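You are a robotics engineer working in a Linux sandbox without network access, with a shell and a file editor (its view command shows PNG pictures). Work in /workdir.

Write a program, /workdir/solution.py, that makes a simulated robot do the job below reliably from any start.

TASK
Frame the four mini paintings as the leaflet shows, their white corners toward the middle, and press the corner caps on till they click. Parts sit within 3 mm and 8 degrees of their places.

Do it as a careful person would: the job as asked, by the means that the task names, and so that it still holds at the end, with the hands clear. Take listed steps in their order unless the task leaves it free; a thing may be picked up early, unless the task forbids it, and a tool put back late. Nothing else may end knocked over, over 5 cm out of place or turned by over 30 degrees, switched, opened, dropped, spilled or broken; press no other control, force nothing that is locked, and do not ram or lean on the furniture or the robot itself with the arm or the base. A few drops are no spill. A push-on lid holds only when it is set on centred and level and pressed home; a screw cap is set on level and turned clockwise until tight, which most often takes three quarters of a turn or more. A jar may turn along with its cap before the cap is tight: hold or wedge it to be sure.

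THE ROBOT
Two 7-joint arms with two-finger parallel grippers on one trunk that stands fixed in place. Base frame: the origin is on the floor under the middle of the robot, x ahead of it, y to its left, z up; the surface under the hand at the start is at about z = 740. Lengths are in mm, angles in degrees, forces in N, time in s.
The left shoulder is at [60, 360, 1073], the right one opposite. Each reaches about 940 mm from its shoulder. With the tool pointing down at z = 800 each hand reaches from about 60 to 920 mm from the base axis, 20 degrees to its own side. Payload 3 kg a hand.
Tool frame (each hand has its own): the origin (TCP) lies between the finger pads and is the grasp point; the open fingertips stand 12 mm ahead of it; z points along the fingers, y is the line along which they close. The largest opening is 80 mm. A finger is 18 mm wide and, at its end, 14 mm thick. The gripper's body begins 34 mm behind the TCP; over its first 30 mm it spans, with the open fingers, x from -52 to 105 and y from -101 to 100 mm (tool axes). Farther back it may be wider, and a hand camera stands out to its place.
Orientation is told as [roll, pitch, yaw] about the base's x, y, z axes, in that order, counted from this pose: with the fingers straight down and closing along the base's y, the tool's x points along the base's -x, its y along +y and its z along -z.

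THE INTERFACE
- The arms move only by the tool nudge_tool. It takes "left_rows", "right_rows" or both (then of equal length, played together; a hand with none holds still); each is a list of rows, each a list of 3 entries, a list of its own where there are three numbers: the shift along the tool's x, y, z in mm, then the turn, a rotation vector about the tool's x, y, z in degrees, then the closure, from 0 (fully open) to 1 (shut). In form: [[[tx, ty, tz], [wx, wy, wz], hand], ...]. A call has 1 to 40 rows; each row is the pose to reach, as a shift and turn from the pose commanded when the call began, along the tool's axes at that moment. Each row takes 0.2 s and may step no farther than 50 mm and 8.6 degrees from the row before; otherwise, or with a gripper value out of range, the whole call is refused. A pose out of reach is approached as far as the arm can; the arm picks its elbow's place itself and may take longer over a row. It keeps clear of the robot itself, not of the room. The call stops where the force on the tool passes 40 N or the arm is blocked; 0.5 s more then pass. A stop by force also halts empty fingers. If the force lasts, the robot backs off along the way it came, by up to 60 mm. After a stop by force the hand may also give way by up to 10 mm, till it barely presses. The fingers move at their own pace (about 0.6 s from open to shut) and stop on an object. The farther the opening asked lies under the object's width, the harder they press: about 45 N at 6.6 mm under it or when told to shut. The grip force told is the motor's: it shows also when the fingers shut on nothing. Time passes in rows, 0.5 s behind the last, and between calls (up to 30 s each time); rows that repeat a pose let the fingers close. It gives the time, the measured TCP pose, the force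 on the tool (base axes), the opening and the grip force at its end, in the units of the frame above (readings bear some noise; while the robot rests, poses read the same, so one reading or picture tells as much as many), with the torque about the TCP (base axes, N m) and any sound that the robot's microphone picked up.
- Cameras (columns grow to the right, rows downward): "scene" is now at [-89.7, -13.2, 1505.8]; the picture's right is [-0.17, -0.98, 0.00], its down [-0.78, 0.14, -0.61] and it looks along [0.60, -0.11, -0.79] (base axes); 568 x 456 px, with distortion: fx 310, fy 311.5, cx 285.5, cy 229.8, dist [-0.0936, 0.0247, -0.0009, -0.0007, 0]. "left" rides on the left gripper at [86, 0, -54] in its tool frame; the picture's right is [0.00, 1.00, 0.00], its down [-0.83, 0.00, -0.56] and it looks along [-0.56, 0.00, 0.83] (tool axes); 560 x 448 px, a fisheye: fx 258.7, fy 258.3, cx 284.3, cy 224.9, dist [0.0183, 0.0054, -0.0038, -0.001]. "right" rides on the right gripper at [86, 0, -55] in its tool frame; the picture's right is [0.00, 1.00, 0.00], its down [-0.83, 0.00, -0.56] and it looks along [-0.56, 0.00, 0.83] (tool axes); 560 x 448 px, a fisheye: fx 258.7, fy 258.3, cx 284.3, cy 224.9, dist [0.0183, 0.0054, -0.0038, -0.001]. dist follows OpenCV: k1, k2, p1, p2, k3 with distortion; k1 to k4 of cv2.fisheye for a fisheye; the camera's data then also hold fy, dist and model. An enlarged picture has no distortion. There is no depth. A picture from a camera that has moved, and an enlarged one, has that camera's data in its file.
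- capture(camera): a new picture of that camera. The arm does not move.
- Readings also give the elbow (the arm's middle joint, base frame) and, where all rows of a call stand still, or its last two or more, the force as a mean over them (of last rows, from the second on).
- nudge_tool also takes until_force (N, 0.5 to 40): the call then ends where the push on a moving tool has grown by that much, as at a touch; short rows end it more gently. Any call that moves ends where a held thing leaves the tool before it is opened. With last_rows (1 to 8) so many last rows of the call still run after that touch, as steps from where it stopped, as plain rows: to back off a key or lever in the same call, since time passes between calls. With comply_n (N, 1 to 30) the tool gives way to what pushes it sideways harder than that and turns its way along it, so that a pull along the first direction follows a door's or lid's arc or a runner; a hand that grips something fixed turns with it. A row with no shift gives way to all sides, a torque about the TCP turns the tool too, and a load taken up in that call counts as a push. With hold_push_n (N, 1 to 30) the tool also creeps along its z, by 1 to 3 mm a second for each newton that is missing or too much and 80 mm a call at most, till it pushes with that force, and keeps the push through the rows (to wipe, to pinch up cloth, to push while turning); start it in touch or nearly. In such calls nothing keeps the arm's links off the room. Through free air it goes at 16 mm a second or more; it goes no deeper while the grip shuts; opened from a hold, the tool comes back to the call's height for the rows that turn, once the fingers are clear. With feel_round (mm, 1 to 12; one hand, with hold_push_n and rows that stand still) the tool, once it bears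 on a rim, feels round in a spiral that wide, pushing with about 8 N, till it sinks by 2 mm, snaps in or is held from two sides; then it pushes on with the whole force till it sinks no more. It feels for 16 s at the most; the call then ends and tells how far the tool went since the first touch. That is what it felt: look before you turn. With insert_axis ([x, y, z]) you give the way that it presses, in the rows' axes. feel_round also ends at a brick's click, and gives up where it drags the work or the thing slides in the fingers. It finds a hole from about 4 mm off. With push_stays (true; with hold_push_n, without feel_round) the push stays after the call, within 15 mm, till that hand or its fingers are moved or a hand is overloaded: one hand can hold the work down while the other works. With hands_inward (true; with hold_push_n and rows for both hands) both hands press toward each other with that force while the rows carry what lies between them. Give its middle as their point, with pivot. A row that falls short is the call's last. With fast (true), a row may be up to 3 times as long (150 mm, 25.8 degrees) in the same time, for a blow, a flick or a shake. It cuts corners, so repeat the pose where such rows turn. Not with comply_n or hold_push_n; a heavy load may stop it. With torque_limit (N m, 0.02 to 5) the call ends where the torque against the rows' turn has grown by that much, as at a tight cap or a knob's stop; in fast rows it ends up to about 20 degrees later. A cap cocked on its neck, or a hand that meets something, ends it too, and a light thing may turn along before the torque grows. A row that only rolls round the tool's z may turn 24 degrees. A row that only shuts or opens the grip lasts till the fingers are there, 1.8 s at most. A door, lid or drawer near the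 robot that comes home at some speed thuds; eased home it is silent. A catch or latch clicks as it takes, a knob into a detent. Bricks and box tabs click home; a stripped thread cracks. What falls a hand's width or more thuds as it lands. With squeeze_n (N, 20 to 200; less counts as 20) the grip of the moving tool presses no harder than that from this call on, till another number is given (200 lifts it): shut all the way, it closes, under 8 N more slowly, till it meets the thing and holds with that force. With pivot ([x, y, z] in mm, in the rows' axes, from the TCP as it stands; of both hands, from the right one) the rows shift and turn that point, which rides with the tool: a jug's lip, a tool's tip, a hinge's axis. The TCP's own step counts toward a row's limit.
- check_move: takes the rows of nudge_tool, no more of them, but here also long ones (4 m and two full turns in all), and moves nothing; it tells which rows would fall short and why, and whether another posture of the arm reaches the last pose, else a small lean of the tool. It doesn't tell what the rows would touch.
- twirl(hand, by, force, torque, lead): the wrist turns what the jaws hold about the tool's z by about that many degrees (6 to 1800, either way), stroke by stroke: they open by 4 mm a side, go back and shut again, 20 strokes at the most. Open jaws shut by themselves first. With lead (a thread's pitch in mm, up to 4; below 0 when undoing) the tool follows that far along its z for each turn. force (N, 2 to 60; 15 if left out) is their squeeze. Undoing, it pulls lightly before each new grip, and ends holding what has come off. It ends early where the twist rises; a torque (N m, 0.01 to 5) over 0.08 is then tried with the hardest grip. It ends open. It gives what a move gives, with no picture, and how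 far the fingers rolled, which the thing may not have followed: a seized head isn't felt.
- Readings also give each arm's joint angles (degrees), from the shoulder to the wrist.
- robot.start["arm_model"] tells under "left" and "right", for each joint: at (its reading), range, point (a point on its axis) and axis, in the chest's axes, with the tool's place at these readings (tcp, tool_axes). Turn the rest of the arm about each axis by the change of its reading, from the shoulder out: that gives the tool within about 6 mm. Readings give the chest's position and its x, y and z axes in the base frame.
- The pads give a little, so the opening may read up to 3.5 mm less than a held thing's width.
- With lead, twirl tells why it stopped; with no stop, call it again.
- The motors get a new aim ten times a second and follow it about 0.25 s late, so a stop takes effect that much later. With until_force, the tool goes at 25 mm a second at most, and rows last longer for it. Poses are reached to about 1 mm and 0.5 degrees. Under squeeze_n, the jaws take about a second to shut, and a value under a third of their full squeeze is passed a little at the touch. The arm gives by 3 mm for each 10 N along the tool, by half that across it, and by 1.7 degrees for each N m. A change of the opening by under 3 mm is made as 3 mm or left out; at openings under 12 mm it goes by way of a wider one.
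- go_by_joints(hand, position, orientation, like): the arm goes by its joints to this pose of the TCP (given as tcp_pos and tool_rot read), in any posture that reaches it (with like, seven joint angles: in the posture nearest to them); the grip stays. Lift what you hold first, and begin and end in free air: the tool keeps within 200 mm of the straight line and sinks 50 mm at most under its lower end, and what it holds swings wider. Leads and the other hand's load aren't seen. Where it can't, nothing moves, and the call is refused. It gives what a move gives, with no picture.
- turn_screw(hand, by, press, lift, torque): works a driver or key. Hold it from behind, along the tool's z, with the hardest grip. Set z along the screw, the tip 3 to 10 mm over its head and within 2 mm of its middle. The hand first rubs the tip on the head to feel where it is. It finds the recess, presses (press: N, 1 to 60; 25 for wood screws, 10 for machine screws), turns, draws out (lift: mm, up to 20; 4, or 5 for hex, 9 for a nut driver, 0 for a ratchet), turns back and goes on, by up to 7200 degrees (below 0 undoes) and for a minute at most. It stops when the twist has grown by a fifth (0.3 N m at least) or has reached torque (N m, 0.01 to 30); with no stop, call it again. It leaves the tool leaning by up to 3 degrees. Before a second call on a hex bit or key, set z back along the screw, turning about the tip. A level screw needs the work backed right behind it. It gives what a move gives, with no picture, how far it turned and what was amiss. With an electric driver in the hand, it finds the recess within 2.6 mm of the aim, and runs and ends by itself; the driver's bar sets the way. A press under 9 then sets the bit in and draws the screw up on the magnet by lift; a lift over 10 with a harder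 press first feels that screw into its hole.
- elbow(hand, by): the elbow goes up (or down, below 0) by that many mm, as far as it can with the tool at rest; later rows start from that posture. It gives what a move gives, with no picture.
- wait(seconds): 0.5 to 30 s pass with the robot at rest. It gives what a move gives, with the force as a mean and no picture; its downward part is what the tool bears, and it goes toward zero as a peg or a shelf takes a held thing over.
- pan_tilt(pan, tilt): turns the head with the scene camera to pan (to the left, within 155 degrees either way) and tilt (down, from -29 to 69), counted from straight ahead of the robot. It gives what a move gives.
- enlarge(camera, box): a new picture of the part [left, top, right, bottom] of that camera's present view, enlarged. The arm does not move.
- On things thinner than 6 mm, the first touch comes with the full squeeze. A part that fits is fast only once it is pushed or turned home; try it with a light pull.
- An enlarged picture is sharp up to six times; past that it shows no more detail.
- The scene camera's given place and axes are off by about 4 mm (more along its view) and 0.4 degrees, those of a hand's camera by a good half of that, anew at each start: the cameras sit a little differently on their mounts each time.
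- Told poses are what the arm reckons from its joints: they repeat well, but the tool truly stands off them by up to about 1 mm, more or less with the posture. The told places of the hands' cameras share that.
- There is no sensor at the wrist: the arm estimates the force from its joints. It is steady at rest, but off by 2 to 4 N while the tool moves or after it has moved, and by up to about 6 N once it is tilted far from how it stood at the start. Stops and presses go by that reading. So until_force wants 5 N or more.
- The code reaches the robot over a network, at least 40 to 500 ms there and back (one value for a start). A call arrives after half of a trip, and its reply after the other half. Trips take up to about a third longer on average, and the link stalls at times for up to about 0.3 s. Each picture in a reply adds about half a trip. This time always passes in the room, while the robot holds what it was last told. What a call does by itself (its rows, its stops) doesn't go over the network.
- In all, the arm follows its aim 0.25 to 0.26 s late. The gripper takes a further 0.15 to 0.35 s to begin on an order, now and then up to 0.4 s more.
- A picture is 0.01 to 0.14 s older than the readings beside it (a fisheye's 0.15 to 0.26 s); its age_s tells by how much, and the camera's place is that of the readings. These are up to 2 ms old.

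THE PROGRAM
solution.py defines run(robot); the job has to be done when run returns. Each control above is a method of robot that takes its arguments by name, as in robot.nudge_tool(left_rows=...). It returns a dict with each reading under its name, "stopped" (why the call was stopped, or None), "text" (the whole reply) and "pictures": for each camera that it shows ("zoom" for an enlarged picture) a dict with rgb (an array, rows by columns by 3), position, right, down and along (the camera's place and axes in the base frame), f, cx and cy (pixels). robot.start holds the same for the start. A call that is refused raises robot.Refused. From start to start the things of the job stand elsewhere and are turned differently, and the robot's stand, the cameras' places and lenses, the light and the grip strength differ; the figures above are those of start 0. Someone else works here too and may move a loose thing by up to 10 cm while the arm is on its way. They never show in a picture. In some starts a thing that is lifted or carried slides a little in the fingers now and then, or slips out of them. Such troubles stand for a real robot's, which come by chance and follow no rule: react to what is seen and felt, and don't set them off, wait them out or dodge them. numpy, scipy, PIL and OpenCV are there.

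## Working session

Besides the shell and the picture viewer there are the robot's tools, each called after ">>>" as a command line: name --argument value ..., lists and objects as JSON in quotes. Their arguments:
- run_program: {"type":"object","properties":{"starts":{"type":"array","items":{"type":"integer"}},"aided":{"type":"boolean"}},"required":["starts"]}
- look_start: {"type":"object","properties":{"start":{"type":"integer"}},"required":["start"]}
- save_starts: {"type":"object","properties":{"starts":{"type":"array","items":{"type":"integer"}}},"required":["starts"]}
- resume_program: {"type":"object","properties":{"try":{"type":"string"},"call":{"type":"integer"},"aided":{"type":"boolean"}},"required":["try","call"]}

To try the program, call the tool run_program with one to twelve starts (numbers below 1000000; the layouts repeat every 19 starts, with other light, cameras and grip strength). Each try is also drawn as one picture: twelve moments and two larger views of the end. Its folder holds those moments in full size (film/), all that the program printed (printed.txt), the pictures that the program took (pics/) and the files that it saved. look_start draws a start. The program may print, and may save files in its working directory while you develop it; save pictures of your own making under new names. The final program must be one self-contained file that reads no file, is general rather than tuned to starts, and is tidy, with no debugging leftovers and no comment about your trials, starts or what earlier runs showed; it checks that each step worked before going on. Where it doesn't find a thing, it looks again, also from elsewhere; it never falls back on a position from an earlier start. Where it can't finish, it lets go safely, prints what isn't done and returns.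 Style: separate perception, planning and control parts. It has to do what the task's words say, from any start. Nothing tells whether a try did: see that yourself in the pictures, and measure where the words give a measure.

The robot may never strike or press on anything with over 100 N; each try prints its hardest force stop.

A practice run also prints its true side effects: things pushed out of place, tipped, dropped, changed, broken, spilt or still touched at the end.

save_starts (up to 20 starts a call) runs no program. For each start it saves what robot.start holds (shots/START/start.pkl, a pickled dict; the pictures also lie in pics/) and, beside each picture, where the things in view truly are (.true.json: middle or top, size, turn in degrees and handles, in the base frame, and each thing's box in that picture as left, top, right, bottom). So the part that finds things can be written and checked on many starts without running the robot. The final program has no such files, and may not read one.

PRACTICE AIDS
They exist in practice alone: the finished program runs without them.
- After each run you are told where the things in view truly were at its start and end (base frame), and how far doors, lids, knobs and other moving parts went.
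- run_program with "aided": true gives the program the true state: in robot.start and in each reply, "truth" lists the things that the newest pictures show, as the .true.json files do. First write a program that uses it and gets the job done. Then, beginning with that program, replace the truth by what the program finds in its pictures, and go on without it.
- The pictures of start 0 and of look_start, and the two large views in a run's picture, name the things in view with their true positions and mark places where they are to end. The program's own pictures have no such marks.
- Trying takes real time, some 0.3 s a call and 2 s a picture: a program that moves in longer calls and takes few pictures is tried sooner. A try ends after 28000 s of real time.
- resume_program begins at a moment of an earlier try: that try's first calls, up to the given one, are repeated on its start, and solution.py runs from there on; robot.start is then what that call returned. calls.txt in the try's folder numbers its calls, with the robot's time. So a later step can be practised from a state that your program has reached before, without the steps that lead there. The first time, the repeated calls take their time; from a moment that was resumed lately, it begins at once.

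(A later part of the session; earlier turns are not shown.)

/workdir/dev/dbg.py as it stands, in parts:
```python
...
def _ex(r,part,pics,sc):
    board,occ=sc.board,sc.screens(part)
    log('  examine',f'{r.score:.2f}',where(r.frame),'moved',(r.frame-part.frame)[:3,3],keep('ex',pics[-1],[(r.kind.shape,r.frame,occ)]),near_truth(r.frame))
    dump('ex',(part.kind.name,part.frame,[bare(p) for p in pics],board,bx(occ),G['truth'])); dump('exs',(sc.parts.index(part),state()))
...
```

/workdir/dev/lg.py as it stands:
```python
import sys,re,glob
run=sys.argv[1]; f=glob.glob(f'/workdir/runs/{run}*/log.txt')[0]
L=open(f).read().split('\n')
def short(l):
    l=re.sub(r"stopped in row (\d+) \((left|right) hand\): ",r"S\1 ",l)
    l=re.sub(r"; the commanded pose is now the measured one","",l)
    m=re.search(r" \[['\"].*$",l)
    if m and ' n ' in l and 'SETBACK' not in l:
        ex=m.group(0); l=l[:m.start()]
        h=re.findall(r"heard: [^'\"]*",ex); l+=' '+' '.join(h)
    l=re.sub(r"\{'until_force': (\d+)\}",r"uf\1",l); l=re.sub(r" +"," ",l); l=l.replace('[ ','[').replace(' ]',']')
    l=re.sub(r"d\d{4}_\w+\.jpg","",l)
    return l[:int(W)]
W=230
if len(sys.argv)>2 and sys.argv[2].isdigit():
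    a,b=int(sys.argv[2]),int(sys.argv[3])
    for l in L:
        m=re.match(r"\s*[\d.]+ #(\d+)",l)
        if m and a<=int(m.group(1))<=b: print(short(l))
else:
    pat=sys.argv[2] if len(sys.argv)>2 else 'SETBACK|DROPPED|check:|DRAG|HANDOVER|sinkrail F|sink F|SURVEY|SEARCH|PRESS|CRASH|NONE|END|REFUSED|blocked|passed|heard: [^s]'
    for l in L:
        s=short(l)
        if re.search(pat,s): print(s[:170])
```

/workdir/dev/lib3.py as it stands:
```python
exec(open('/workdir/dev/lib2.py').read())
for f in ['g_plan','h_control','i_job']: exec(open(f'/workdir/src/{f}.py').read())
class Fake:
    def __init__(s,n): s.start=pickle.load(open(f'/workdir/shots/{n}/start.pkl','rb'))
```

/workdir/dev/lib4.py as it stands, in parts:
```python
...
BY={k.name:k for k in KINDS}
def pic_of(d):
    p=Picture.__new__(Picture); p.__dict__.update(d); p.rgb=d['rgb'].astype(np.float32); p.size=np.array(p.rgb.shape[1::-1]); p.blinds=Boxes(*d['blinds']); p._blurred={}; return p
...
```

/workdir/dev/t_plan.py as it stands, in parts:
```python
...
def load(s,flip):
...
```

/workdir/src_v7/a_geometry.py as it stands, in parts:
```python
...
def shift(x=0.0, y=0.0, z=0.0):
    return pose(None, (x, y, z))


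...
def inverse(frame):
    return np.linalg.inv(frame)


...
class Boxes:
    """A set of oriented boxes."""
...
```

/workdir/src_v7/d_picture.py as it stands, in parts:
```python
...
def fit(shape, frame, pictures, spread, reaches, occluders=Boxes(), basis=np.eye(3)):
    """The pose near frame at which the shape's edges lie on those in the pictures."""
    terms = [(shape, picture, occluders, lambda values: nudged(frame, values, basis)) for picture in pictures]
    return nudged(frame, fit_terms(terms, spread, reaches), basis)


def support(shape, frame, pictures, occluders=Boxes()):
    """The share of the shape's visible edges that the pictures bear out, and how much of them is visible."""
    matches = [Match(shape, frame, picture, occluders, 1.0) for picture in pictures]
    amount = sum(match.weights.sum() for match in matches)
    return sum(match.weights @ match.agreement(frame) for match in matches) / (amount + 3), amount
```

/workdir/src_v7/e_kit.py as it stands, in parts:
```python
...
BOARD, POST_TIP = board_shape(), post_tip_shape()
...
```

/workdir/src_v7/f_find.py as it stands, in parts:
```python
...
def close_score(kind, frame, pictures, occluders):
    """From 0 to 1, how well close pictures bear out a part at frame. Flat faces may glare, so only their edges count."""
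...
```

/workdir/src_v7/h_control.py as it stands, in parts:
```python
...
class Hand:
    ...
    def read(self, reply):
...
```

View /workdir/v/e151.png

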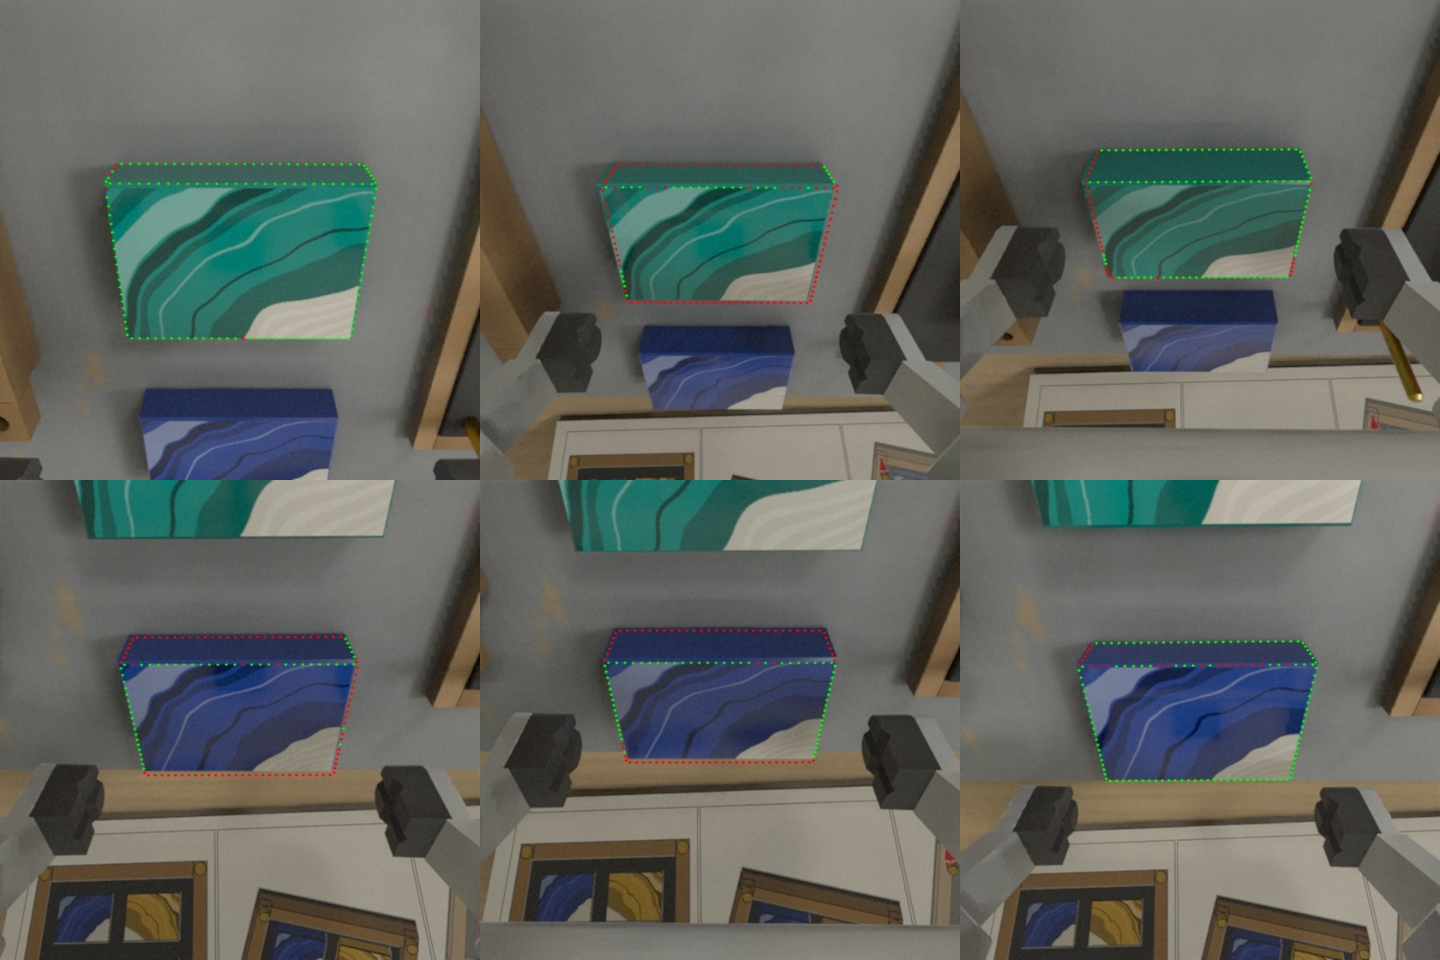

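```bash
cd /workdir; cat > dev/t_lag.py <<'E'
exec(open('/workdir/dev/lib4.py').read())
import sys
for run in sys.argv[1:]:
    out=[]
    for f in sorted(glob.glob(f'/workdir/runs/{run}*/p*_ex.pkl')):
        name,fr,pics,board,occ,_=pickle.load(open(f,'rb'))
        if len(pics)!=2 or 'painting' not in name and 'spacer' not in name: continue
        k=BY[name]; P=[pic_of(p) for p in pics]; occ=Boxes(*occ)
        a=fit(k.shape,fr,P[:1],(3,3,3,.3,.3,3),(3,2,1,.6),occ); b=fit(k.shape,a,P[1:],(3,3,3,.05,.05,.3),(3,2,1,.6),occ)
        out.append((b-a)[:3,3]); 
        if len(sys.argv)==2: print(f[-14:],name,(b-a)[:3,3].round(1),round(close_score(k,b,P[1:],occ),2),(P[1].eye-P[0].eye).round(0))
    print(run,np.median(out,axis=0).round(1),np.abs(out).max(0).round(1))
E
OMP_NUM_THREADS=1 python3 dev/t_lag.py 026_start151; OMP_NUM_THREADS=1 python3 dev/t_lag.py 026_start14{0,1,2,3,4,5,6,7,8,9} 026_start150 024_start132; sed -n 195,203p runs/026_start151/calls.txt | cut -c1-200; sed -n 209,213p runs/026_start151/calls.txt | cut -c1-200; ls runs/026_start151/pics | head; 
```

```text
1/p0043_ex.pkl spacer [ 0.1 -0.6 -0.2] 0.83 [  1.  -1. -42.]
1/p0065_ex.pkl spacer [ 0.4 -1.  -0.2] 0.84 [  1.   1. -43.]
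1/p0076_ex.pkl spacer [ 0.3  0.1 -0.2] 0.83 [  1.  -1. -42.]
1/p0099_ex.pkl spacer [-0.3 -0.7 -0.2] 0.86 [  2.   0. -42.]
1/p0119_ex.pkl spacer [-0.2 -0.2 -0.4] 0.81 [  2.  -1. -44.]
1/p0131_ex.pkl spacer [-0.2  0.7  0.6] 0.79 [ 13.  -7. -39.]
1/p0156_ex.pkl pink painting [-0.3  0.4 -1.5] 0.76 [ -1.   2. -42.]
1/p0176_ex.pkl pink painting [ 0.5 -0.7 -0.3] 0.76 [ -1.  -2. -41.]
1/p0201_ex.pkl teal painting [-0.6 -0.2 -0.7] 0.81 [ -1.   1. -43.]
1/p0212_ex.pkl teal painting [-0.8 -1.3 -0.6] 0.81 [  1.   1. -42.]
1/p0223_ex.pkl teal painting [-0.5 -0.8 -0.4] 0.79 [  1.   1. -43.]
1/p0243_ex.pkl blue painting [-0.8 -0.8 -1.3] 0.81 [  1.   1. -38.]
1/p0254_ex.pkl blue painting [-1.  -0.  -1.1] 0.74 [ -1.   1. -40.]
1/p0265_ex.pkl blue painting [-0.3 -0.5 -1. ] 0.81 [ -1.  -0. -43.]
1/p0289_ex.pkl gold painting [-0.4  0.2  0.1] 0.84 [  0.   2. -41.]
1/p0418_ex.pkl teal painting [-1.9 -0.  -2.3] 0.75 [ -0.   1. -42.]
026_start151 [-0.3 -0.4 -0.4] [1.9 1.3 2.3]
026_start140 [0.  0.1 0.4] [1.  0.3 1. ]
026_start141 [ 0.1  0.  -0. ] [0.5 0.7 0.3]
026_start142 [0.1 0.  0.4] [0.4 0.4 1. ]
026_start143 [-0.3 -0.1  0.5] [0.6 0.6 1.2]
026_start144 [-0.1  0.2  0. ] [0.8 1.1 1.5]
026_start145 [-0.  -0.1  0.7] [0.7 0.8 0.9]
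026_start146 [0.2 0.2 0.5] [0.6 0.4 1.1]
026_start147 [0.  0.1 0.3] [0.7 0.6 0.9]
026_start148 [0.  0.  0.1] [1.9 0.8 2. ]
026_start149 [ 0.1 -0.2  0.2] [0.5 0.5 0.9]
026_start150 [0.2 0.2 0.2] [0.7 0.6 0.6]
024_start132 [-0.2 -0.6  0. ] [0.9 1.4 2.5]
195 246.7 s check_move
196 251.2 s nudge_tool
197 251.3 s capture
198 251.4 s enlarge
199 251.7 s check_move
200 252.7 s nudge_tool
201 252.7 s enlarge
202 254.6 s nudge_tool
203 255.9 s nudge_tool
209 259.3 s enlarge
210 259.6 s check_move
211 260.5 s nudge_tool
212 260.5 s enlarge
213 262.4 s nudge_tool
000_left.json
000_left.png
000_right.json
000_right.png
000_scene.json
000_scene.png
006_zoom.json
006_zoom.png
007_zoom.json
007_zoom.png
```

```bash
cd /workdir; python3 dev/lg.py 026_start148 "SURVEY|board \[|SETBACK|sight" | head -20; ls runs/026_start148/*find.pkl; cat > dev/t_reg.py <<'E'
exec(open('/workdir/dev/lib4.py').read())
import sys,time
for run in sys.argv[1:]:
    f=sorted(glob.glob(f'/workdir/runs/{run}*/p*_find.pkl'))[0]
    pics,st,spots=pickle.load(open(f,'rb')); P=[pic_of(p) for p in pics]; b0=st['board']
    t=time.time(); res=[]
    for dx,dy in [(0,0),(8,0),(-8,0),(0,8),(0,-8)]:
        b=fit(BOARD,b0@shift(dx,dy),P,(15, 15, 0.5, 0.01, 0.01, 3), (8, 4, 2))
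        res.append(f"{(inverse(b0)@b)[:2,3].round(1)} {support(BOARD,b,P)[0]:.2f}")
    b=fit(BOARD,b0,P,(15, 15, 0.5, 0.01, 0.01, 3), (25,15,8, 4, 2))
    print(run,f'{support(BOARD,b0,P)[0]:.2f}',' | '.join(res),'||',(inverse(b0)@b)[:2,3].round(1),round(time.time()-t,1))
E
OMP_NUM_THREADS=1 python3 dev/t_reg.py 026_start14{0,1,2,3,4,5,6,7,8,9} 026_start15{0,1}; grep -n "BOARD = \|def board_shape" -A22 src/e_kit.py | head -60
```

```text
 0.0 #0 SURVEY (300,)
 27.9 #36 board [499.3 126.4 756.6] -0.02 mounts [array([-0.6, 1.1, -2.7]), array([-1.1, -0.4, 1.1])]
 72.2 #51 sight board [-0.8 4. -0.9] target [-0.7 3.9 -1.3] sup 0.41 
 95.8 #61 sight board [0.4 -0.2 0.4] target [0.1 0.1 0.1] sup 0.41 
 118.7 #70 sight board [0.3 -0.3 0.1] target [0.3 -0.3 0.4] sup 0.41 
 150.8 #82 SURVEY (250,)
 180.4 #110 board [499.6 119.2 757.1] -0.05 mounts [array([-0.6, 1.1, -2.7]), array([-1.1, -0.4, 1.1])]
 227.0 #127 sight board [0.6 1.5 0.1] target [0.7 1.4 -0.4] sup 0.67 
 249.5 #149 sight board [-0.4 -0.5 0.4] target [-0.3 -0.3 -0.2] sup 0.71 
 271.5 #170 sight board [-0. 0.1 -0.8] target [0.1 0.2 -0.6] sup 0.71 
 298.4 #189 SETBACK the part is not where it was ['advance', 'fetch', 'inspect']
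 328.9 #205 SETBACK the part is not where it was ['advance', 'fetch', 'inspect']
 367.7 #227 SETBACK the part is not where it was ['advance', 'fetch', 'inspect']
 450.3 #281 sight board [-0.2 -0.2 0.1] target [-0.2 -0.2 -0.2] sup 0.72 
 473.0 #302 sight board [-0.3 -0.1 1.] target [-0.2 -0.2 0.8] sup 0.75 
 507.1 #327 sight board [0.1 -1.2 0.5] target [0.2 -1.3 0.5] sup 0.75 
 531.5 #351 sight board [0.1 -0.3 -0.] target [0.2 -0.2 -0.] sup 0.69 
 560.7 #375 sight board [-0.6 0.7 -0.4] target [-0.6 0.8 -0.3] sup 0.72 
 594.0 #399 sight board [1.1 -0.1 -0.2] target [0.3 -0.8 0.] sup 0.52 
 630.6 #432 sight board [0.5 0.3 1.1] target [0.7 -0.1 1.1] sup 0.65 
runs/026_start148/p0036_find.pkl
runs/026_start148/p0110_find.pkl
runs/026_start148/p0189_find.pkl
runs/026_start148/p0205_find.pkl
runs/026_start148/p0216_find.pkl
runs/026_start148/p0219_find.pkl
runs/026_start148/p0223_find.pkl
runs/026_start148/p0227_find.pkl
runs/026_start148/p0585_find.pkl
026_start140 0.67 [0. 0.] 0.67 | [ 6.2 -0. ] 0.31 | [-6.3 -0.1] 0.33 | [0.  7.8] 0.38 | [ 0.  -7.5] 0.41 || [0. 0.] 0.6
026_start141 0.69 [-0.  0.] 0.69 | [ 6.2 -0. ] 0.34 | [-6.1 -0. ] 0.35 | [0.  7.9] 0.37 | [-0.  -7.1] 0.41 || [0. 0.] 0.6
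026_start142 0.69 [ 0. -0.] 0.69 | [ 6.2 -0.1] 0.34 | [-6. -0.] 0.35 | [0.  7.9] 0.38 | [ 0.1 -7.2] 0.41 || [ 0. -0.] 0.6
026_start143 0.71 [-0.  0.] 0.71 | [ 6.1 -0. ] 0.35 | [-6.2 -0. ] 0.37 | [0.1 7.7] 0.40 | [ 0.1 -7.1] 0.41 || [-0.  0.] 0.6
026_start144 0.68 [ 0. -0.] 0.68 | [ 6.3 -0.1] 0.32 | [-6.1 -0.1] 0.35 | [-0.   7.7] 0.38 | [ 0.  -7.7] 0.41 || [ 0. -0.] 0.6
026_start145 0.69 [0. 0.] 0.69 | [ 6.2 -0. ] 0.33 | [-6.2 -0.1] 0.36 | [0.  7.8] 0.39 | [ 0.  -7.2] 0.42 || [0. 0.] 0.6
026_start146 0.71 [0. 0.] 0.71 | [ 6.5 -0. ] 0.34 | [-6.2 -0.1] 0.36 | [0.  7.7] 0.38 | [ 0.1 -7.8] 0.40 || [0. 0.] 0.6
026_start147 0.70 [0. 0.] 0.70 | [ 6.2 -0. ] 0.33 | [-6.  0.] 0.36 | [-0.   7.8] 0.40 | [ 0.  -7.6] 0.43 || [0. 0.] 0.6
026_start148 0.46 [-0.  -0.1] 0.46 | [ 4.3 -0.5] 0.22 | [-7.3 -0.1] 0.24 | [-0.   6.8] 0.33 | [-0.1 -7.8] 0.67 || [-0.1 -7.8] 0.6
026_start149 0.71 [0. 0.] 0.71 | [ 6.4 -0.1] 0.34 | [-6.3 -0.1] 0.37 | [-0.   7.8] 0.39 | [ 0.  -7.4] 0.42 || [0. 0.] 0.6
026_start150 0.70 [0. 0.] 0.70 | [ 6.1 -0. ] 0.33 | [-5.9 -0. ] 0.36 | [-0.   7.6] 0.39 | [ 0.  -7.3] 0.42 || [0. 0.] 0.6
026_start151 0.65 [0. 0.] 0.65 | [ 6.5 -0. ] 0.31 | [-6.3 -0.1] 0.32 | [-0.   7.8] 0.35 | [-0.  -7.6] 0.36 || [0. 0.] 0.6
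19:def board_shape():
20-    """The work board with the back panel in its jig."""
21-    shape = Shape()
22-    for s in (-1, 1):
23-        shape.line((s * 93.9, -70 if s < 0 else 20, PANEL_TOP), (s * 93.9, 70, PANEL_TOP), EZ, step=6)
24-        shape.line((BOARD_SPAN[0, (s + 1) // 2], -355, 0), (BOARD_SPAN[0, (s + 1) // 2], 355, 0), EZ, step=12)
25-        shape.line((-170, s * 360, 0), (140, s * 360, 0), EZ, step=12)
26-    for s, t in QUARTERS:
27-        shape.line((s * 93.9, t * 75, PANEL_TOP), (s * 93.9, t * 110, PANEL_TOP), EZ, step=5)
28-        shape.line((s * 90, t * 114, PANEL_TOP), (0, t * 114, PANEL_TOP), EZ, step=6)
29-        shape.line((s * 101.7, t * 76, 7.4), (s * 101.7, t * 120, 7.4), EZ, step=5)
30-        shape.line((s * 94, t * 121.7, 7.4), (0, t * 121.7, 7.4), EZ, step=6)
31-    for x, y, top in PINS:
32-        shape.lathe(x, y, 3.0, np.arange(PANEL_TOP + 1.5, top - 1.5, 2.5))
33-        shape.circle((x, y, top - 1.2), 3.0, 1, rim=True)
34-    return shape
35-
36-
37-def post_tip_shape():
38-    """What shows of a corner post above the rails, from the middle of its top."""
39-    shape = Shape()
40-    shape.lathe(0, 0, 3.0, np.linspace(-6.5, -2, 8))
41-    shape.circle((0, 0, -1.2), 3.0, 1, rim=True, count=20)
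```

```bash
cd /workdir; sed -n 1,330p src/g_plan.py
```

```text
# ======================================================================================
# Planning: grips, reach, where a part goes next, and the way there
# ======================================================================================

# A hold is a way to have a part between the jaws: the tool's pose in the part's frame (grip) and in the
# room (tool), the part's width there, the opening to come with, and a cost. Costs of about 1 are mild.
HOLD = np.dtype([('grip', float, (4, 4)), ('tool', float, (4, 4)), ('width', float), ('opening', float),
                 ('cost', float)])
# The gap between a finger and the part, the margin round the finger, and the cost of having no more room.
ROOMS = ((10.0, 5.0, 0.0), (6.0, 4.0, 0.15), (3.5, 2.5, 0.5), (1.75, 1.5, 1.2), (1.75, 0.3, 2.0), (1.0, 0.2, 3.5))
CRUISE_HEIGHT = 62.0
DRAG_LENGTH = 28.0
DETOUR_COST = 3.5
QUARTER_TURN_COST = 5.5
MOST_TRIES = 3


def as_holds(entries):
    return np.array(entries, HOLD).view(np.recarray)


def joined(holds):
    return np.concatenate(holds).view(np.recarray)


def box_holds(kind, middle, half, axis):
    """The holds across one axis of a box within a part."""
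    holds, width = [], 2 * half[axis]
    for side, angle in itertools.product((-1, 1), range(0, 360, 10)):
        closing = side * np.eye(3)[axis]
        rotation = axes(rot(closing * angle) @ np.eye(3)[axis - 1], closing)
        across, along = rotation[:, 0], rotation[:, 2]
        spare = max(3.5, np.abs(across) @ half - 9)
        for offset in np.linspace(-spare, spare, 3 if spare < 8 else 5 if spare < 40 else 11):
            entry = np.min((half + offset * across * np.sign(along)) / np.maximum(np.abs(along), 1e-6))
            for depth, cost in ((4.3, 1.8), (8, 0.9), (11, 0.1), (14, 0.0))[0 if kind.slender and angle % 90 == 0 else 1:]:
                grip = pose(rotation, middle + offset * across + (depth - 12 - entry) * along)
                cost += (np.linalg.norm(middle + offset * across) / (4 + 0.6 * kind.half[0])) ** 2
                holds.append((grip, grip, width, width, cost))
    holds = as_holds(holds)
    return holds[(finger_boxes(width + 0.2).grown((1.5, 0, 0)) + HAND.grown(3)).fit_at(holds.grip, kind.solids)]


def cap_holds():
    """The holds across a cap. They cost the more, the less of its wall lies between the pads."""
    holds, wall = [], np.outer(np.linspace(-6.75, 4.35, 12), EZ)
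    for side, angle, across, along in grid([-1, 1], range(0, 360, 5), range(-6, 7, 3), np.arange(4.75, 11, 1.5)):
        grip = pose(axes(rot(EY * angle) @ EX, side * EY)) @ shift(-across, 0, -along)
        x, _, z = apply(inverse(grip), wall).T
        covered = np.mean((np.abs(x) < 8) & (z < 10))
        if covered > 0.45:
            holds.append((grip, grip, CAP.size[1], CAP.size[1], 2 * (1 - covered) ** 2 + (across / 7) ** 2))
    return as_holds(holds)


@cache
def holds_of(kind):
    """All the holds of a kind of part."""
    if kind is CAP:
        return cap_holds()
    if not kind.slender:
        return joined([box_holds(kind, np.zeros(3), kind.half, axis) for axis in range(3)])
    return joined([box_holds(kind, np.zeros(3), kind.half - LAP_LENGTH * EX, axis) for axis in (1, 2)])


def loose_cap_holds(holds, cap):
    """Holds that start askew or aside of a cap, which the closing jaws then turn or sweep into line."""
    lying, middle = abs(tilt(cap) - 90) < 45, shift(*cap[:3, 3])
    found = []
    for skew, aside in [(s, 0) for s in ((-20, -10, 10, 20) if lying else (-5, 5))] + [(0, a) for a in (-28, -14, 14, 28)]:
        found.append(holds.copy())
        found[-1].tool = middle @ turn(EZ, skew) @ inverse(middle) @ holds.tool @ shift(y=aside)
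        found[-1].opening += lying * abs(skew) / 4 + 2 * abs(aside)
        found[-1].cost += lying * (skew / 15) ** 2 + abs(aside) / 14
    return found


def pitch_of(tools):
    """How far each tool leans about its closing axis; above zero its camera's side is raised."""
    return np.degrees(np.arctan2(tools[..., 2, 0], -tools[..., 2, 2]))


def roll_of(tools):
    """How far each tool's closing axis is off the level."""
    return np.abs(angle_between(tools[..., :3, 1], EZ) - 90)


def in_line(tools, tool, distance=8.0, angle=9.0):
    """Which of the tool poses lie straight over or under another one, and are turned as it is."""
    return ((np.linalg.norm(tools[..., :2, 3] - tool[:2, 3], axis=-1) < distance)
            & (np.sum(tools[..., :3, :3] * tool[:3, :3], axis=(-2, -1)) > 1 + 2 * np.cos(np.radians(angle))))


def leaning_tools(yaws, pitches):
    """Tool poses at the origin, for each yaw and pitch."""
    return poses(rot(np.outer(yaws, EZ))[:, None] @ TOOL_DOWN @ rot(np.outer(pitches, EY)), np.zeros(3))


def room_for(tools, widths, spans, obstacles, rooms=ROOMS):
    """For each tool pose, the cost of the room that the hand has there and the opening that fits it.

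    The jaws have to open wider than span, and to close down to width.
    """
    costs, openings = np.full(len(tools), np.inf), np.zeros(len(tools))
    clear = HAND.fit_at(tools, obstacles)
    for width, span in set(zip(widths, spans)):
        rows = np.nonzero(clear & (widths == width) & (spans == span))[0]
        for gap, margin, cost in rooms[::-1]:
            opening = min(80.0, span + 2 * gap)
            fingers = finger_boxes(width, opening).grown((0.6 * margin, margin, 1.5))
            rows = rows[fingers.fit_at(tools[rows], obstacles)]
            costs[rows], openings[rows] = cost, opening
    rows = np.nonzero(np.isfinite(costs))[0]
    for margin, cost in ((12.0, 0.8), (5.0, 1.2), (2.5, 2.5)):
        rows = rows[~HAND.grown(margin).fit_at(tools[rows], obstacles)]
        costs[rows] += cost
    return costs, openings


def cheapest(costs, finish, chunk, limit=None):
    """The cheapest move that finish(rows) gives. It adds the costs that take long to work out, to a chunk at a time."""
    order = np.argsort(costs)[:np.isfinite(costs).sum()][:limit]
    best = None
    for first in range(0, len(order), chunk):
        if best and best.cost < costs[order[first]] + 0.6:
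            break
        best = better(best, finish(order[first:first + chunk]))
    return best


def better(*moves):
    return min((move for move in moves if move and np.isfinite(move.cost)), key=lambda move: move.cost, default=None)


class Reach:
    """What tool poses cost one arm."""

    def __init__(self, kinematics):
        self.kinematics = kinematics
        self.known, self.failed = {}, []

    def joints(self, tools):
        """Roughly the joint angles for each tool pose; not numbers where it is out of reach."""
        cells = np.rint(np.hstack([tools[:, :3, 3] / 12, tools[:, :3, 1] / 0.08, tools[:, :3, 2] / 0.08]))
        keys = [cell.tobytes() for cell in cells.astype(np.int16)]
        new = {key: tool for key, tool in zip(keys, tools) if key not in self.known}
        if new:
            joints, reached = self.kinematics.solve(list(new.values()))
            self.known.update(zip(new, np.where(reached[:, None], joints, np.nan)))
        return np.array([self.known[key] for key in keys]).reshape(-1, 7)

    def strain(self, tools, wrist):
        """The cost of each tool pose, coming from the last joint's angle wrist.

        Besides the joints' limits, it shuns an elbow that leans back to where the cameras have not looked.
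        """
        joints = self.joints(tools)
        middle = (self.kinematics.low[6] + self.kinematics.high[6]) / 2
        limits = ((joints[:, 1], 70, 90), (joints[:, 1], 2, -9), (np.abs(joints[:, 2]), 12, 40),
                  (joints[:, 3], 155, 166), (joints[:, 3], 65, 45), (np.abs(joints[:, 4]), 60, 115),
                  (joints[:, 5], 15, -8), (np.abs(joints[:, 6] - middle), 110, 132))
        costs = sum(np.maximum((angles - easy) / (hard - easy), 0) ** 2 for angles, easy, hard in limits)
        costs += np.abs(joints[:, 6] - wrist) / 300
        for tool in self.failed:
            costs += 3.0 * in_line(tools, tool, 15, 17)
        return np.nan_to_num(costs, nan=np.inf)


@dataclass
class Move:
    """What a hand does with a part: it brings it to target and opens to opening.

    There the part is fitted to its place, or taken over by the other hand, or else set down.
    A part that is dragged is not gripped at all.
    """

    cost: float
    hand: object
    hold: np.record
    target: np.ndarray
    opening: float
    place: np.ndarray = None
    takeover: np.record = None
    dragged: bool = False


class Planner:
    """Chooses poses and paths for the hands from what is known of the scene. It moves nothing."""

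    def __init__(self, scene, hands):
        self.scene, self.hands = scene, hands
        self.bases = sum((arm_base_boxes(hand.kinematics.shoulder) for hand in hands), Boxes())

    def other(self, hand):
        return self.hands[1 - self.hands.index(hand)]

    def obstacles(self, without=None):
        """What a hand at work must keep clear of, also when it is lifted from there."""
        return self.scene.obstacles(without) + self.bases + self.bases.moved(shift(z=-85))

    def holds_on(self, part):
        """The holds on a loose part that a hand has room for, with their openings."""
        spins = part.kind.symmetries[:(len(part.kind.symmetries) + 1) // 2]
        holds = joined([holds_of(part.kind)] * len(spins))
        holds.tool = part.frame @ np.repeat(spins, len(holds) // len(spins), axis=0) @ holds.grip
        pitch, roll = pitch_of(holds.tool), roll_of(holds.tool)
        holds.cost += (pitch / 60) ** 2 + (roll / (6 if part.kind is CAP else 25)) ** 2
        holds = holds[(pitch > -32) & (pitch < 62) & (roll < (8 if part.kind is CAP else 30))]
        if part.kind is CAP and self.scene.overhang(part) > 0:
            holds = joined([holds, *loose_cap_holds(holds, part.frame)])
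        costs, holds.opening = room_for(holds.tool, holds.width, holds.opening, self.obstacles(part))
        holds.cost += costs
        return holds[np.isfinite(costs)]

    def within_reach(self, hand, holds, part):
        """The holds that a hand can get to, with what that costs it."""
        sideways = apply(inverse(self.scene.board), part.frame[:3, 3])[1]
        holds = holds[np.argsort(holds.cost)[:6000]]
        holds.cost += hand.reach.strain(holds.tool, hand.joints[6]) + 0.5 * hand.parked
        holds.cost += np.maximum(-hand.outward * sideways - 250, 0) / 50 + 0.7 * ~in_line(holds.tool, hand.pose)
        return holds[np.isfinite(holds.cost)]

    def first_move(self, part):
        """The best way to bring a loose part nearer to its place, or None."""
        holds = self.holds_on(part)
        choices = [(hand, self.within_reach(hand, holds, part)) for hand in self.hands]
        best = self.best_use(part, choices, part.kind in self.scene.step())
        if part.kind.slender and lies_flat(part.frame) and self.scene.overhang(part) > 0:
            best = better(best, *[self.dragging(hand, part) for hand in self.hands])
        return best

    def dragging(self, hand, part):
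        """The best move that draws a rail away from the board's edge, under the tips of the shut fingers.

        This suits a rail on its side; one that stands on its narrow face tends to tip and jam.
        """
        middle = part.frame[:3, 3]
        pull = DRAG_LENGTH * off_board_direction(self.scene.board, part.frame)
        tools = shift(*middle + EZ * (np.abs(part.frame[2, :3]) @ part.kind.half + 12)) @ leaning_tools(
            heading(part.frame) + np.array([90, 270]), [0])
        holds = self.within_reach(hand, as_holds([(inverse(part.frame) @ tool, tool, 0, 0, 0) for tool in tools]), part)
        obstacles, body = self.obstacles(part), HAND.grown(5)
        holds = holds[body.fit_at(holds.tool, obstacles) & body.fit_at(shift(*pull) @ holds.tool, obstacles)]
        if not len(holds) or part.solids.moved(shift(*pull + 5 * EZ)).touching(obstacles).any():
            return None
        hold = holds[np.argmin(holds.cost)]
        turns_left = np.rint(tilt(part.frame) / 90)
        cost = hold.cost + DETOUR_COST * (1 + part.detours) + QUARTER_TURN_COST * turns_left + (1 if turns_left == 1 else 5)
        return Move(cost, hand, hold, shift(*pull) @ part.frame, 0.0, dragged=True)

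    @staticmethod
    def present_hold(hand):
        return as_holds([(hand.load.grip, hand.pose, hand.load.width, hand.load.width, 0.0)])

    def next_move(self, hand):
        """The best thing to do with the part that a hand holds, or None. A grip that keeps failing is given up."""
        may_fit = hand.load.part.kind in self.scene.step() and hand.load.tries < MOST_TRIES
        return self.best_use(hand.load.part, [(hand, self.present_hold(hand))], may_fit)

    def putting_away(self, hand):
        return self.setting_down(hand, hand.load.part, self.present_hold(hand))

    def best_use(self, part, choices, may_fit):
        best = better(*[self.fitting(hand, part, holds) for hand, holds in choices if may_fit])
        if best is None or best.cost > DETOUR_COST + 1:
            best = better(best, *[self.setting_down(hand, part, holds) for hand, holds in choices])
            if part.kind.slender:
                best = better(best, *[self.handing_over(hand, part, holds[tilt(holds.grip) < 120])
                                      for hand, holds in choices])
        return best

    def fitting(self, hand, part, holds):
        """The best move straight to a free place."""
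        kind, obstacles = part.kind, self.obstacles(part)
        ends = [(place, place @ spin) for place in self.scene.free_places(kind)
                for spin in kind.symmetries[::1 + (kind is CAP)]]
        targets = self.scene.board @ np.array([end for _, end in ends])
        pitch = pitch_of(holds.grip)
        unseen = np.maximum(inverse(holds.grip)[:, 0, 3] + kind.half[0] - 95, 0)
        suitable = ((roll_of(holds.grip) < 6) & (pitch > -27) & (pitch < 33)
                    & (np.linalg.norm(holds.grip[:, :2, 3], axis=1) < 33))
        costs = np.where(suitable, holds.cost + (pitch / 22) ** 2 + unseen / 30, np.inf)

        def finish(rows):
            i, j = grid(rows, range(len(targets))).astype(int).T
            tools = targets[j] @ holds.grip[i]
            wrists = np.repeat(hand.reach.joints(holds.tool[rows])[:, 6], len(targets))
            totals = costs[i] + hand.reach.strain(tools, np.nan_to_num(wrists))
            totals += np.linalg.norm((tools - holds.tool[i])[:, :3, 3], axis=1) / 1000
            near = np.nonzero(totals < totals.min() + 2)[0]
            if not len(near):
                return None
            widths = holds.width[i[near]]
            room, openings = room_for(tools[near], widths, widths, obstacles, ROOMS[1:5])
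            best = np.argmin(totals[near] + 0.3 * room)
            k = near[best]
            return Move(totals[k] + 0.3 * room[best], hand, holds[i[k]], targets[j[k]], openings[best], ends[j[k]][0])

        return cheapest(costs, finish, 30)

    def setting_down(self, hand, part, holds):
        """The best move to a free spot of the board, where the part ends as near upright as the hold allows."""
        kind, board, obstacles = part.kind, self.scene.board, self.obstacles(part)
        pitches = np.arange(-25, 56, 5)
        leans = leaning_tools([0], pitches)
        attitudes = leans @ inverse(holds.grip)[:, None]
        ups = attitudes[..., 2, :3]
        heights = np.abs(ups) @ kind.half
        lowest = apply_each(leans, (HAND.grown(4) + finger_boxes(0).grown(1.8)).corners())[..., 2].min(1)
        heights = np.maximum(heights, attitudes[..., 2, 3] - lowest)
        rest = kind.half[np.argmax(np.abs(ups), axis=-1)]
        turns_left = np.rint(tilt(attitudes) / 90)
        costs = (holds.cost[:, None] + DETOUR_COST * (1 + part.detours) + (heights - rest) / 2 + (pitches / 60) ** 2
                 + (QUARTER_TURN_COST + DETOUR_COST * part.detours) * turns_left)
        aslant = np.abs(ups).max(-1) < np.cos(np.radians(np.where(turns_left > 0, 17, 27)))
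        costs[(heights > rest + 8) | (rest > 26) | aslant] = np.inf
        spots = board @ poses(rot(np.outer(np.arange(0, 360, 30), EZ))[:, None],
                              grid(np.arange(-140, 121, 26), np.arange(-320, 321, 32), [0]))
        awkward = np.linalg.norm(spots[:, :2, 3] - part.frame[:2, 3], axis=1) / 600
        for arm in self.hands:
            distance = np.linalg.norm(spots[:, :2, 3] - arm.kinematics.shoulder[:2], axis=1)
            awkward += np.minimum(np.maximum(np.abs(distance - 550) - 130, 0) / 100, 1.0)

        def finish(rows):
            i, j = np.unravel_index(rows[0], costs.shape)
            resting = pose(attitudes[i, j, :3, :3], heights[i, j] * EZ)
            patch = Boxes(shift(z=21), (*(np.abs(resting[:2, :3]) @ kind.half + 22), 20))
            on_board = off_board(apply_each(inverse(board) @ spots, patch.grown(-12).corners())).max((1, 2)) < 0
```

```bash
cd /workdir; python3 dev/lg.py 026_start148 "FETCH.*rail|first|SETBACK the j|DRAG|SETDOWN|PLACED.*rail|examine" | awk -F'#' '{split($2,a," "); if (a[1]>440 && a[1]<640) print}' | cut -c1-130 | head -70
```

```text
 649.2 #447 PLACED long rail [84. 0. 21.] y-90 t0
 649.2 #447 FETCH short rail [-14.9 -325.2 12.3] y-0 t0
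 649.2 #447 first r c4.5 p-0 r0 w18/22 g[13.1 0. 10.] fit [-0. -104. 21.] y-0 t0
 657.8 #453 examine 0.87 [-14.2 -325.1 11.8] y0 t0 moved [0.7 0.1 -0.6]  
 657.8 #453 first r c3.3 p-0 r0 w18/22 g[13.1 0. 10.] fit [-0. -104. 21.] y-0 t0
 659.1 #456 examine 0.80 [-14.6 -325.2 12.] y0 t0 moved [-0.4 -0.1 0.2]  
 659.1 #456 first r c3.4 p-0 r0 w18/22 g[13.1 0. 10.] fit [-0. -104. 21.] y-0 t0
 664.0 #460 SETBACK the jaws did not get the part ['advance', 'fetch', 'take']
 666.9 #462 FETCH short rail [-31.8 -358.4 12.5] y179 t0
 666.9 #462 first r c4.5 p-0 r0 w18/22 g[-26.2 0. 10.] fit [-0. -104. 21.] y180 t0
 675.0 #467 examine 0.87 [-32.6 -357.9 12.9] y179 t0 moved [-0.8 0.5 0.4]  
 675.0 #467 first r c4.7 p-0 r0 w18/20 g[-26.2 0. 10.] fit [0. -104. 21.] y180 t0
 676.5 #470 examine 0.75 [-33. -357.6 13.3] y179 t0 moved [-0.4 0.3 0.4]  
 676.5 #470 first r c4.8 p0 r0 w18/20 g[-26.2 0. 10.] fit [0. -104. 21.] y180 t0
 681.9 #474 SETBACK the jaws did not get the part ['advance', 'fetch', 'take']
 684.8 #476 FETCH short rail [-14.6 -325.2 12.] y0 t0
 684.8 #476 first r c5.2 p0 r0 w18/20 g[13.1 0. 10.] fit [0. -104. 21.] y-0 t0
 686.0 #480 examine 0.86 [-14.8 -324.3 12.5] y0 t0 moved [-0.2 1. 0.4]  
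 686.0 #480 first r c3.0 p-0 r0 w18/22 g[13.1 0. 10.] fit [-0. -104. 21.] y-0 t0
 687.3 #483 examine 0.81 [-15. -324.3 12.8] y0 t0 moved [-0.2 -0.1 0.3]  
 687.3 #483 first r c3.0 p-0 r0 w18/22 g[13.1 0. 10.] fit [-0. -104. 21.] y-0 t0
 691.3 #486 SETBACK the jaws did not get the part ['advance', 'fetch', 'take']
 694.2 #488 FETCH short rail [-33. -357.6 13.3] y179 t0
 694.2 #488 first r c5.2 p-0 r0 w18/22 g[-26.2 0. 10.] fit [-0. -104. 21.] y180 t0
 702.2 #493 examine 0.91 [-31.6 -358.2 12.2] y179 t0 moved [1.4 -0.6 -1.1]  
 702.2 #493 first r c3.7 p-0 r0 w18/22 g[0. 0. 10.] fit [0. -104. 21.] y180 t0
 703.8 #496 examine 0.84 [-31.6 -358.2 11.9] y179 t0 moved [-0. -0. -0.3]  
 703.8 #496 first r c3.0 p-0 r0 w18/22 g[0. 0. 10.] fit [0. -104. 21.] y180 t0
 706.8 #498 SETBACK the jaws did not get the part ['advance', 'fetch', 'take']
 709.8 #500 FETCH short rail [-15. -324.3 12.8] y0 t0
 709.8 #500 first r c3.7 p0 r0 w18/22 g[-13.1 0. 10.] fit [0. -104. 21.] y-0 t0
 710.9 #504 examine 0.86 [-14.2 -325.3 12.1] y0 t0 moved [0.8 -0.9 -0.7]  
 710.9 #504 first r c4.5 p0 r0 w18/20 g[-13.1 0. 10.] fit [0. -104. 21.] y-0 t0
 712.2 #507 examine 0.86 [-14. -324.9 11.2] y-0 t0 moved [0.2 0.4 -0.9]  
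 712.2 #507 first r c4.5 p-0 r0 w18/20 g[-13.1 0. 10.] fit [0. -104. 21.] y-0 t0
 717.0 #511 SETBACK the jaws did not get the part ['advance', 'fetch', 'take']
 719.9 #513 FETCH short rail [-31.6 -358.2 11.9] y179 t0
 719.9 #513 first r c4.6 p-0 r0 w18/22 g[-26.2 0. 10.] fit [0. -104. 21.] y180 t0
 721.2 #517 examine 0.90 [-31.2 -358. 11.9] y179 t0 moved [0.4 0.2 0.]  
 721.2 #517 first r c5.5 p-0 r0 w18/20 g[-26.2 0. 10.] fit [-0. -104. 21.] y180 t0
 722.8 #520 examine 0.69 [-31.3 -358.5 11.9] y179 t0 moved [-0. -0.5 -0.]  
 722.8 #520 first r c4.0 p-0 r0 w18/22 g[-26.2 0. 10.] fit [-0. -104. 21.] y180 t0
 727.3 #523 SETBACK the jaws did not get the part ['advance', 'fetch', 'take']
 730.2 #525 FETCH short rail [-14. -324.9 11.2] y-0 t0
 730.2 #525 first r c4.6 p0 r0 w18/22 g[-13.1 0. 10.] fit [-0. -104. 21.] y-0 t0
 738.2 #530 examine 0.86 [-15.6 -324. 12.6] y0 t0 moved [-1.6 0.9 1.4]  
 738.2 #530 first r c3.3 p-0 r0 w18/22 g[-13.1 0. 10.] fit [0. -104. 21.] y-0 t0
 739.6 #533 examine 0.82 [-15.6 -324.1 12.4] y0 t0 moved [-0. -0.1 -0.2]  
 739.6 #533 first r c3.3 p-0 r0 w18/22 g[-13.1 0. 10.] fit [0. -104. 21.] y-0 t0
 743.6 #536 SETBACK the jaws did not get the part ['advance', 'fetch', 'take']
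 746.5 #538 FETCH short rail [-31.3 -358.5 11.9] y179 t0
 746.5 #538 first r c3.7 p0 r0 w18/22 g[-0. 0. 10.] fit [0. -104. 21.] y180 t0
 747.6 #542 examine 0.89 [-32.2 -356.4 13.] y179 t0 moved [-0.9 2.2 1.]  
 747.6 #542 first r c8.3 p-10 r0 w18/22 g[-69.2 0. 10.] down [-62. -256. 12.] y180 t0
 749.9 #545 examine 0.80 [-32.4 -356.6 13.] y179 t0 moved [-0.2 -0.2 0.]  
 749.9 #545 first r c6.8 p-20 r0 w18/20 g[-32.4 0. 12.9] fit [-0. -104. 21.] y180 t0
 751.5 #548 examine 0.81 [-32.5 -356.7 12.9] y179 t0 moved [-0.1 -0.1 -0.1]  
 751.5 #548 first r c6.1 p-20 r0 w18/20 g[-32.4 0. 12.9] fit [-0. -104. 21.] y180 t0
 781.7 #574 PLACED short rail [-0. -104. 21.] y-0 t0
 781.7 #574 FETCH short rail [-15.6 -324.1 12.4] y-0 t0
 781.7 #574 first r c2.6 p0 r0 w18/38 g[-26.2 0. 10.] fit [-0. 104. 21.] y-0 t0
 790.3 #579 examine 0.85 [-14.7 -324.8 12.7] y0 t0 moved [1. -0.7 0.2]  
 790.3 #579 first r c2.9 p20 r0 w18/38 g[-10.2 0. 10.1] fit [-0. 104. 21.] y0 t0
 792.1 #582 examine 0.44 [-14.7 -324.9 12.8] y0 t0 moved [-0.1 -0.1 0.1]  
 797.4 #586 FETCH short rail [-14.4 -324.9 12.4] y-0 t0
 797.4 #586 first r c2.9 p-10 r0 w18/38 g[-28.8 0. 10.] fit [0. 104. 21.] y-0 t0
 799.1 #590 examine 0.88 [-14.1 -324.7 12.5] y0 t0 moved [0.3 0.2 0.1]  
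 799.1 #590 first r c2.2 p-10 r0 w18/38 g[-28.8 0. 10.] fit [0. 104. 21.] y0 t0
 800.5 #593 examine 0.85 [-14.1 -325. 12.6] y0 t0 moved [-0. -0.3 0.2]  
 800.5 #593 first r c2.2 p-10 r0 w18/38 g[-28.8 0. 10.] fit [0. 104. 21.] y0 t0
```

```bash
cd /workdir; sed -n 1,30p src/a_geometry.py; awk 'length>120 {print FILENAME":"FNR": "length}' src/*.py
```

```text
"""Frames four mini paintings as the kit's leaflet shows: spacers, paintings, long rails, short rails, corner caps.

Perception fits the outlines of the board and the parts to the pictures of the hands' cameras. Planning chooses grips,
detours and paths from that scene. Control carries out one step at a time, checks it, and looks again after a setback.
"""

import itertools
from dataclasses import dataclass
from functools import cache, cached_property

import cv2
import numpy as np
from scipy.spatial.transform import Rotation

# ======================================================================================
# Geometry. Poses are 4 x 4 matrices, lengths mm, angles degrees.
# ======================================================================================

EX, EY, EZ = np.eye(3)


def pose(rotation=None, position=(0, 0, 0)):
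    result = np.eye(4)
    if rotation is not None:
        result[:3, :3] = rotation
    result[:3, 3] = position
    return result


def poses(rotations, positions):
src/f_find.py:85: 125
src/f_find.py:164: 121
src/f_find.py:331: 122
src/f_find.py:363: 125
src/f_find.py:432: 121
src/f_find.py:449: 121
src/f_find.py:460: 121
src/f_find.py:538: 121
src/f_find.py:545: 124
src/f_find.py:616: 125
src/f_find.py:646: 126
src/f_find.py:651: 123
src/g_plan.py:38: 123
src/g_plan.py:72: 123
src/g_plan.py:250: 124
src/g_plan.py:395: 121
src/g_plan.py:403: 123
src/g_plan.py:431: 128
src/i_job.py:140: 124
src/i_job.py:152: 123
src/i_job.py:181: 123
src/i_job.py:193: 123
src/i_job.py:260: 122
src/i_job.py:302: 123
src/i_job.py:306: 122
src/i_job.py:403: 121
src/i_job.py:406: 123
src/i_job.py:495: 123
```

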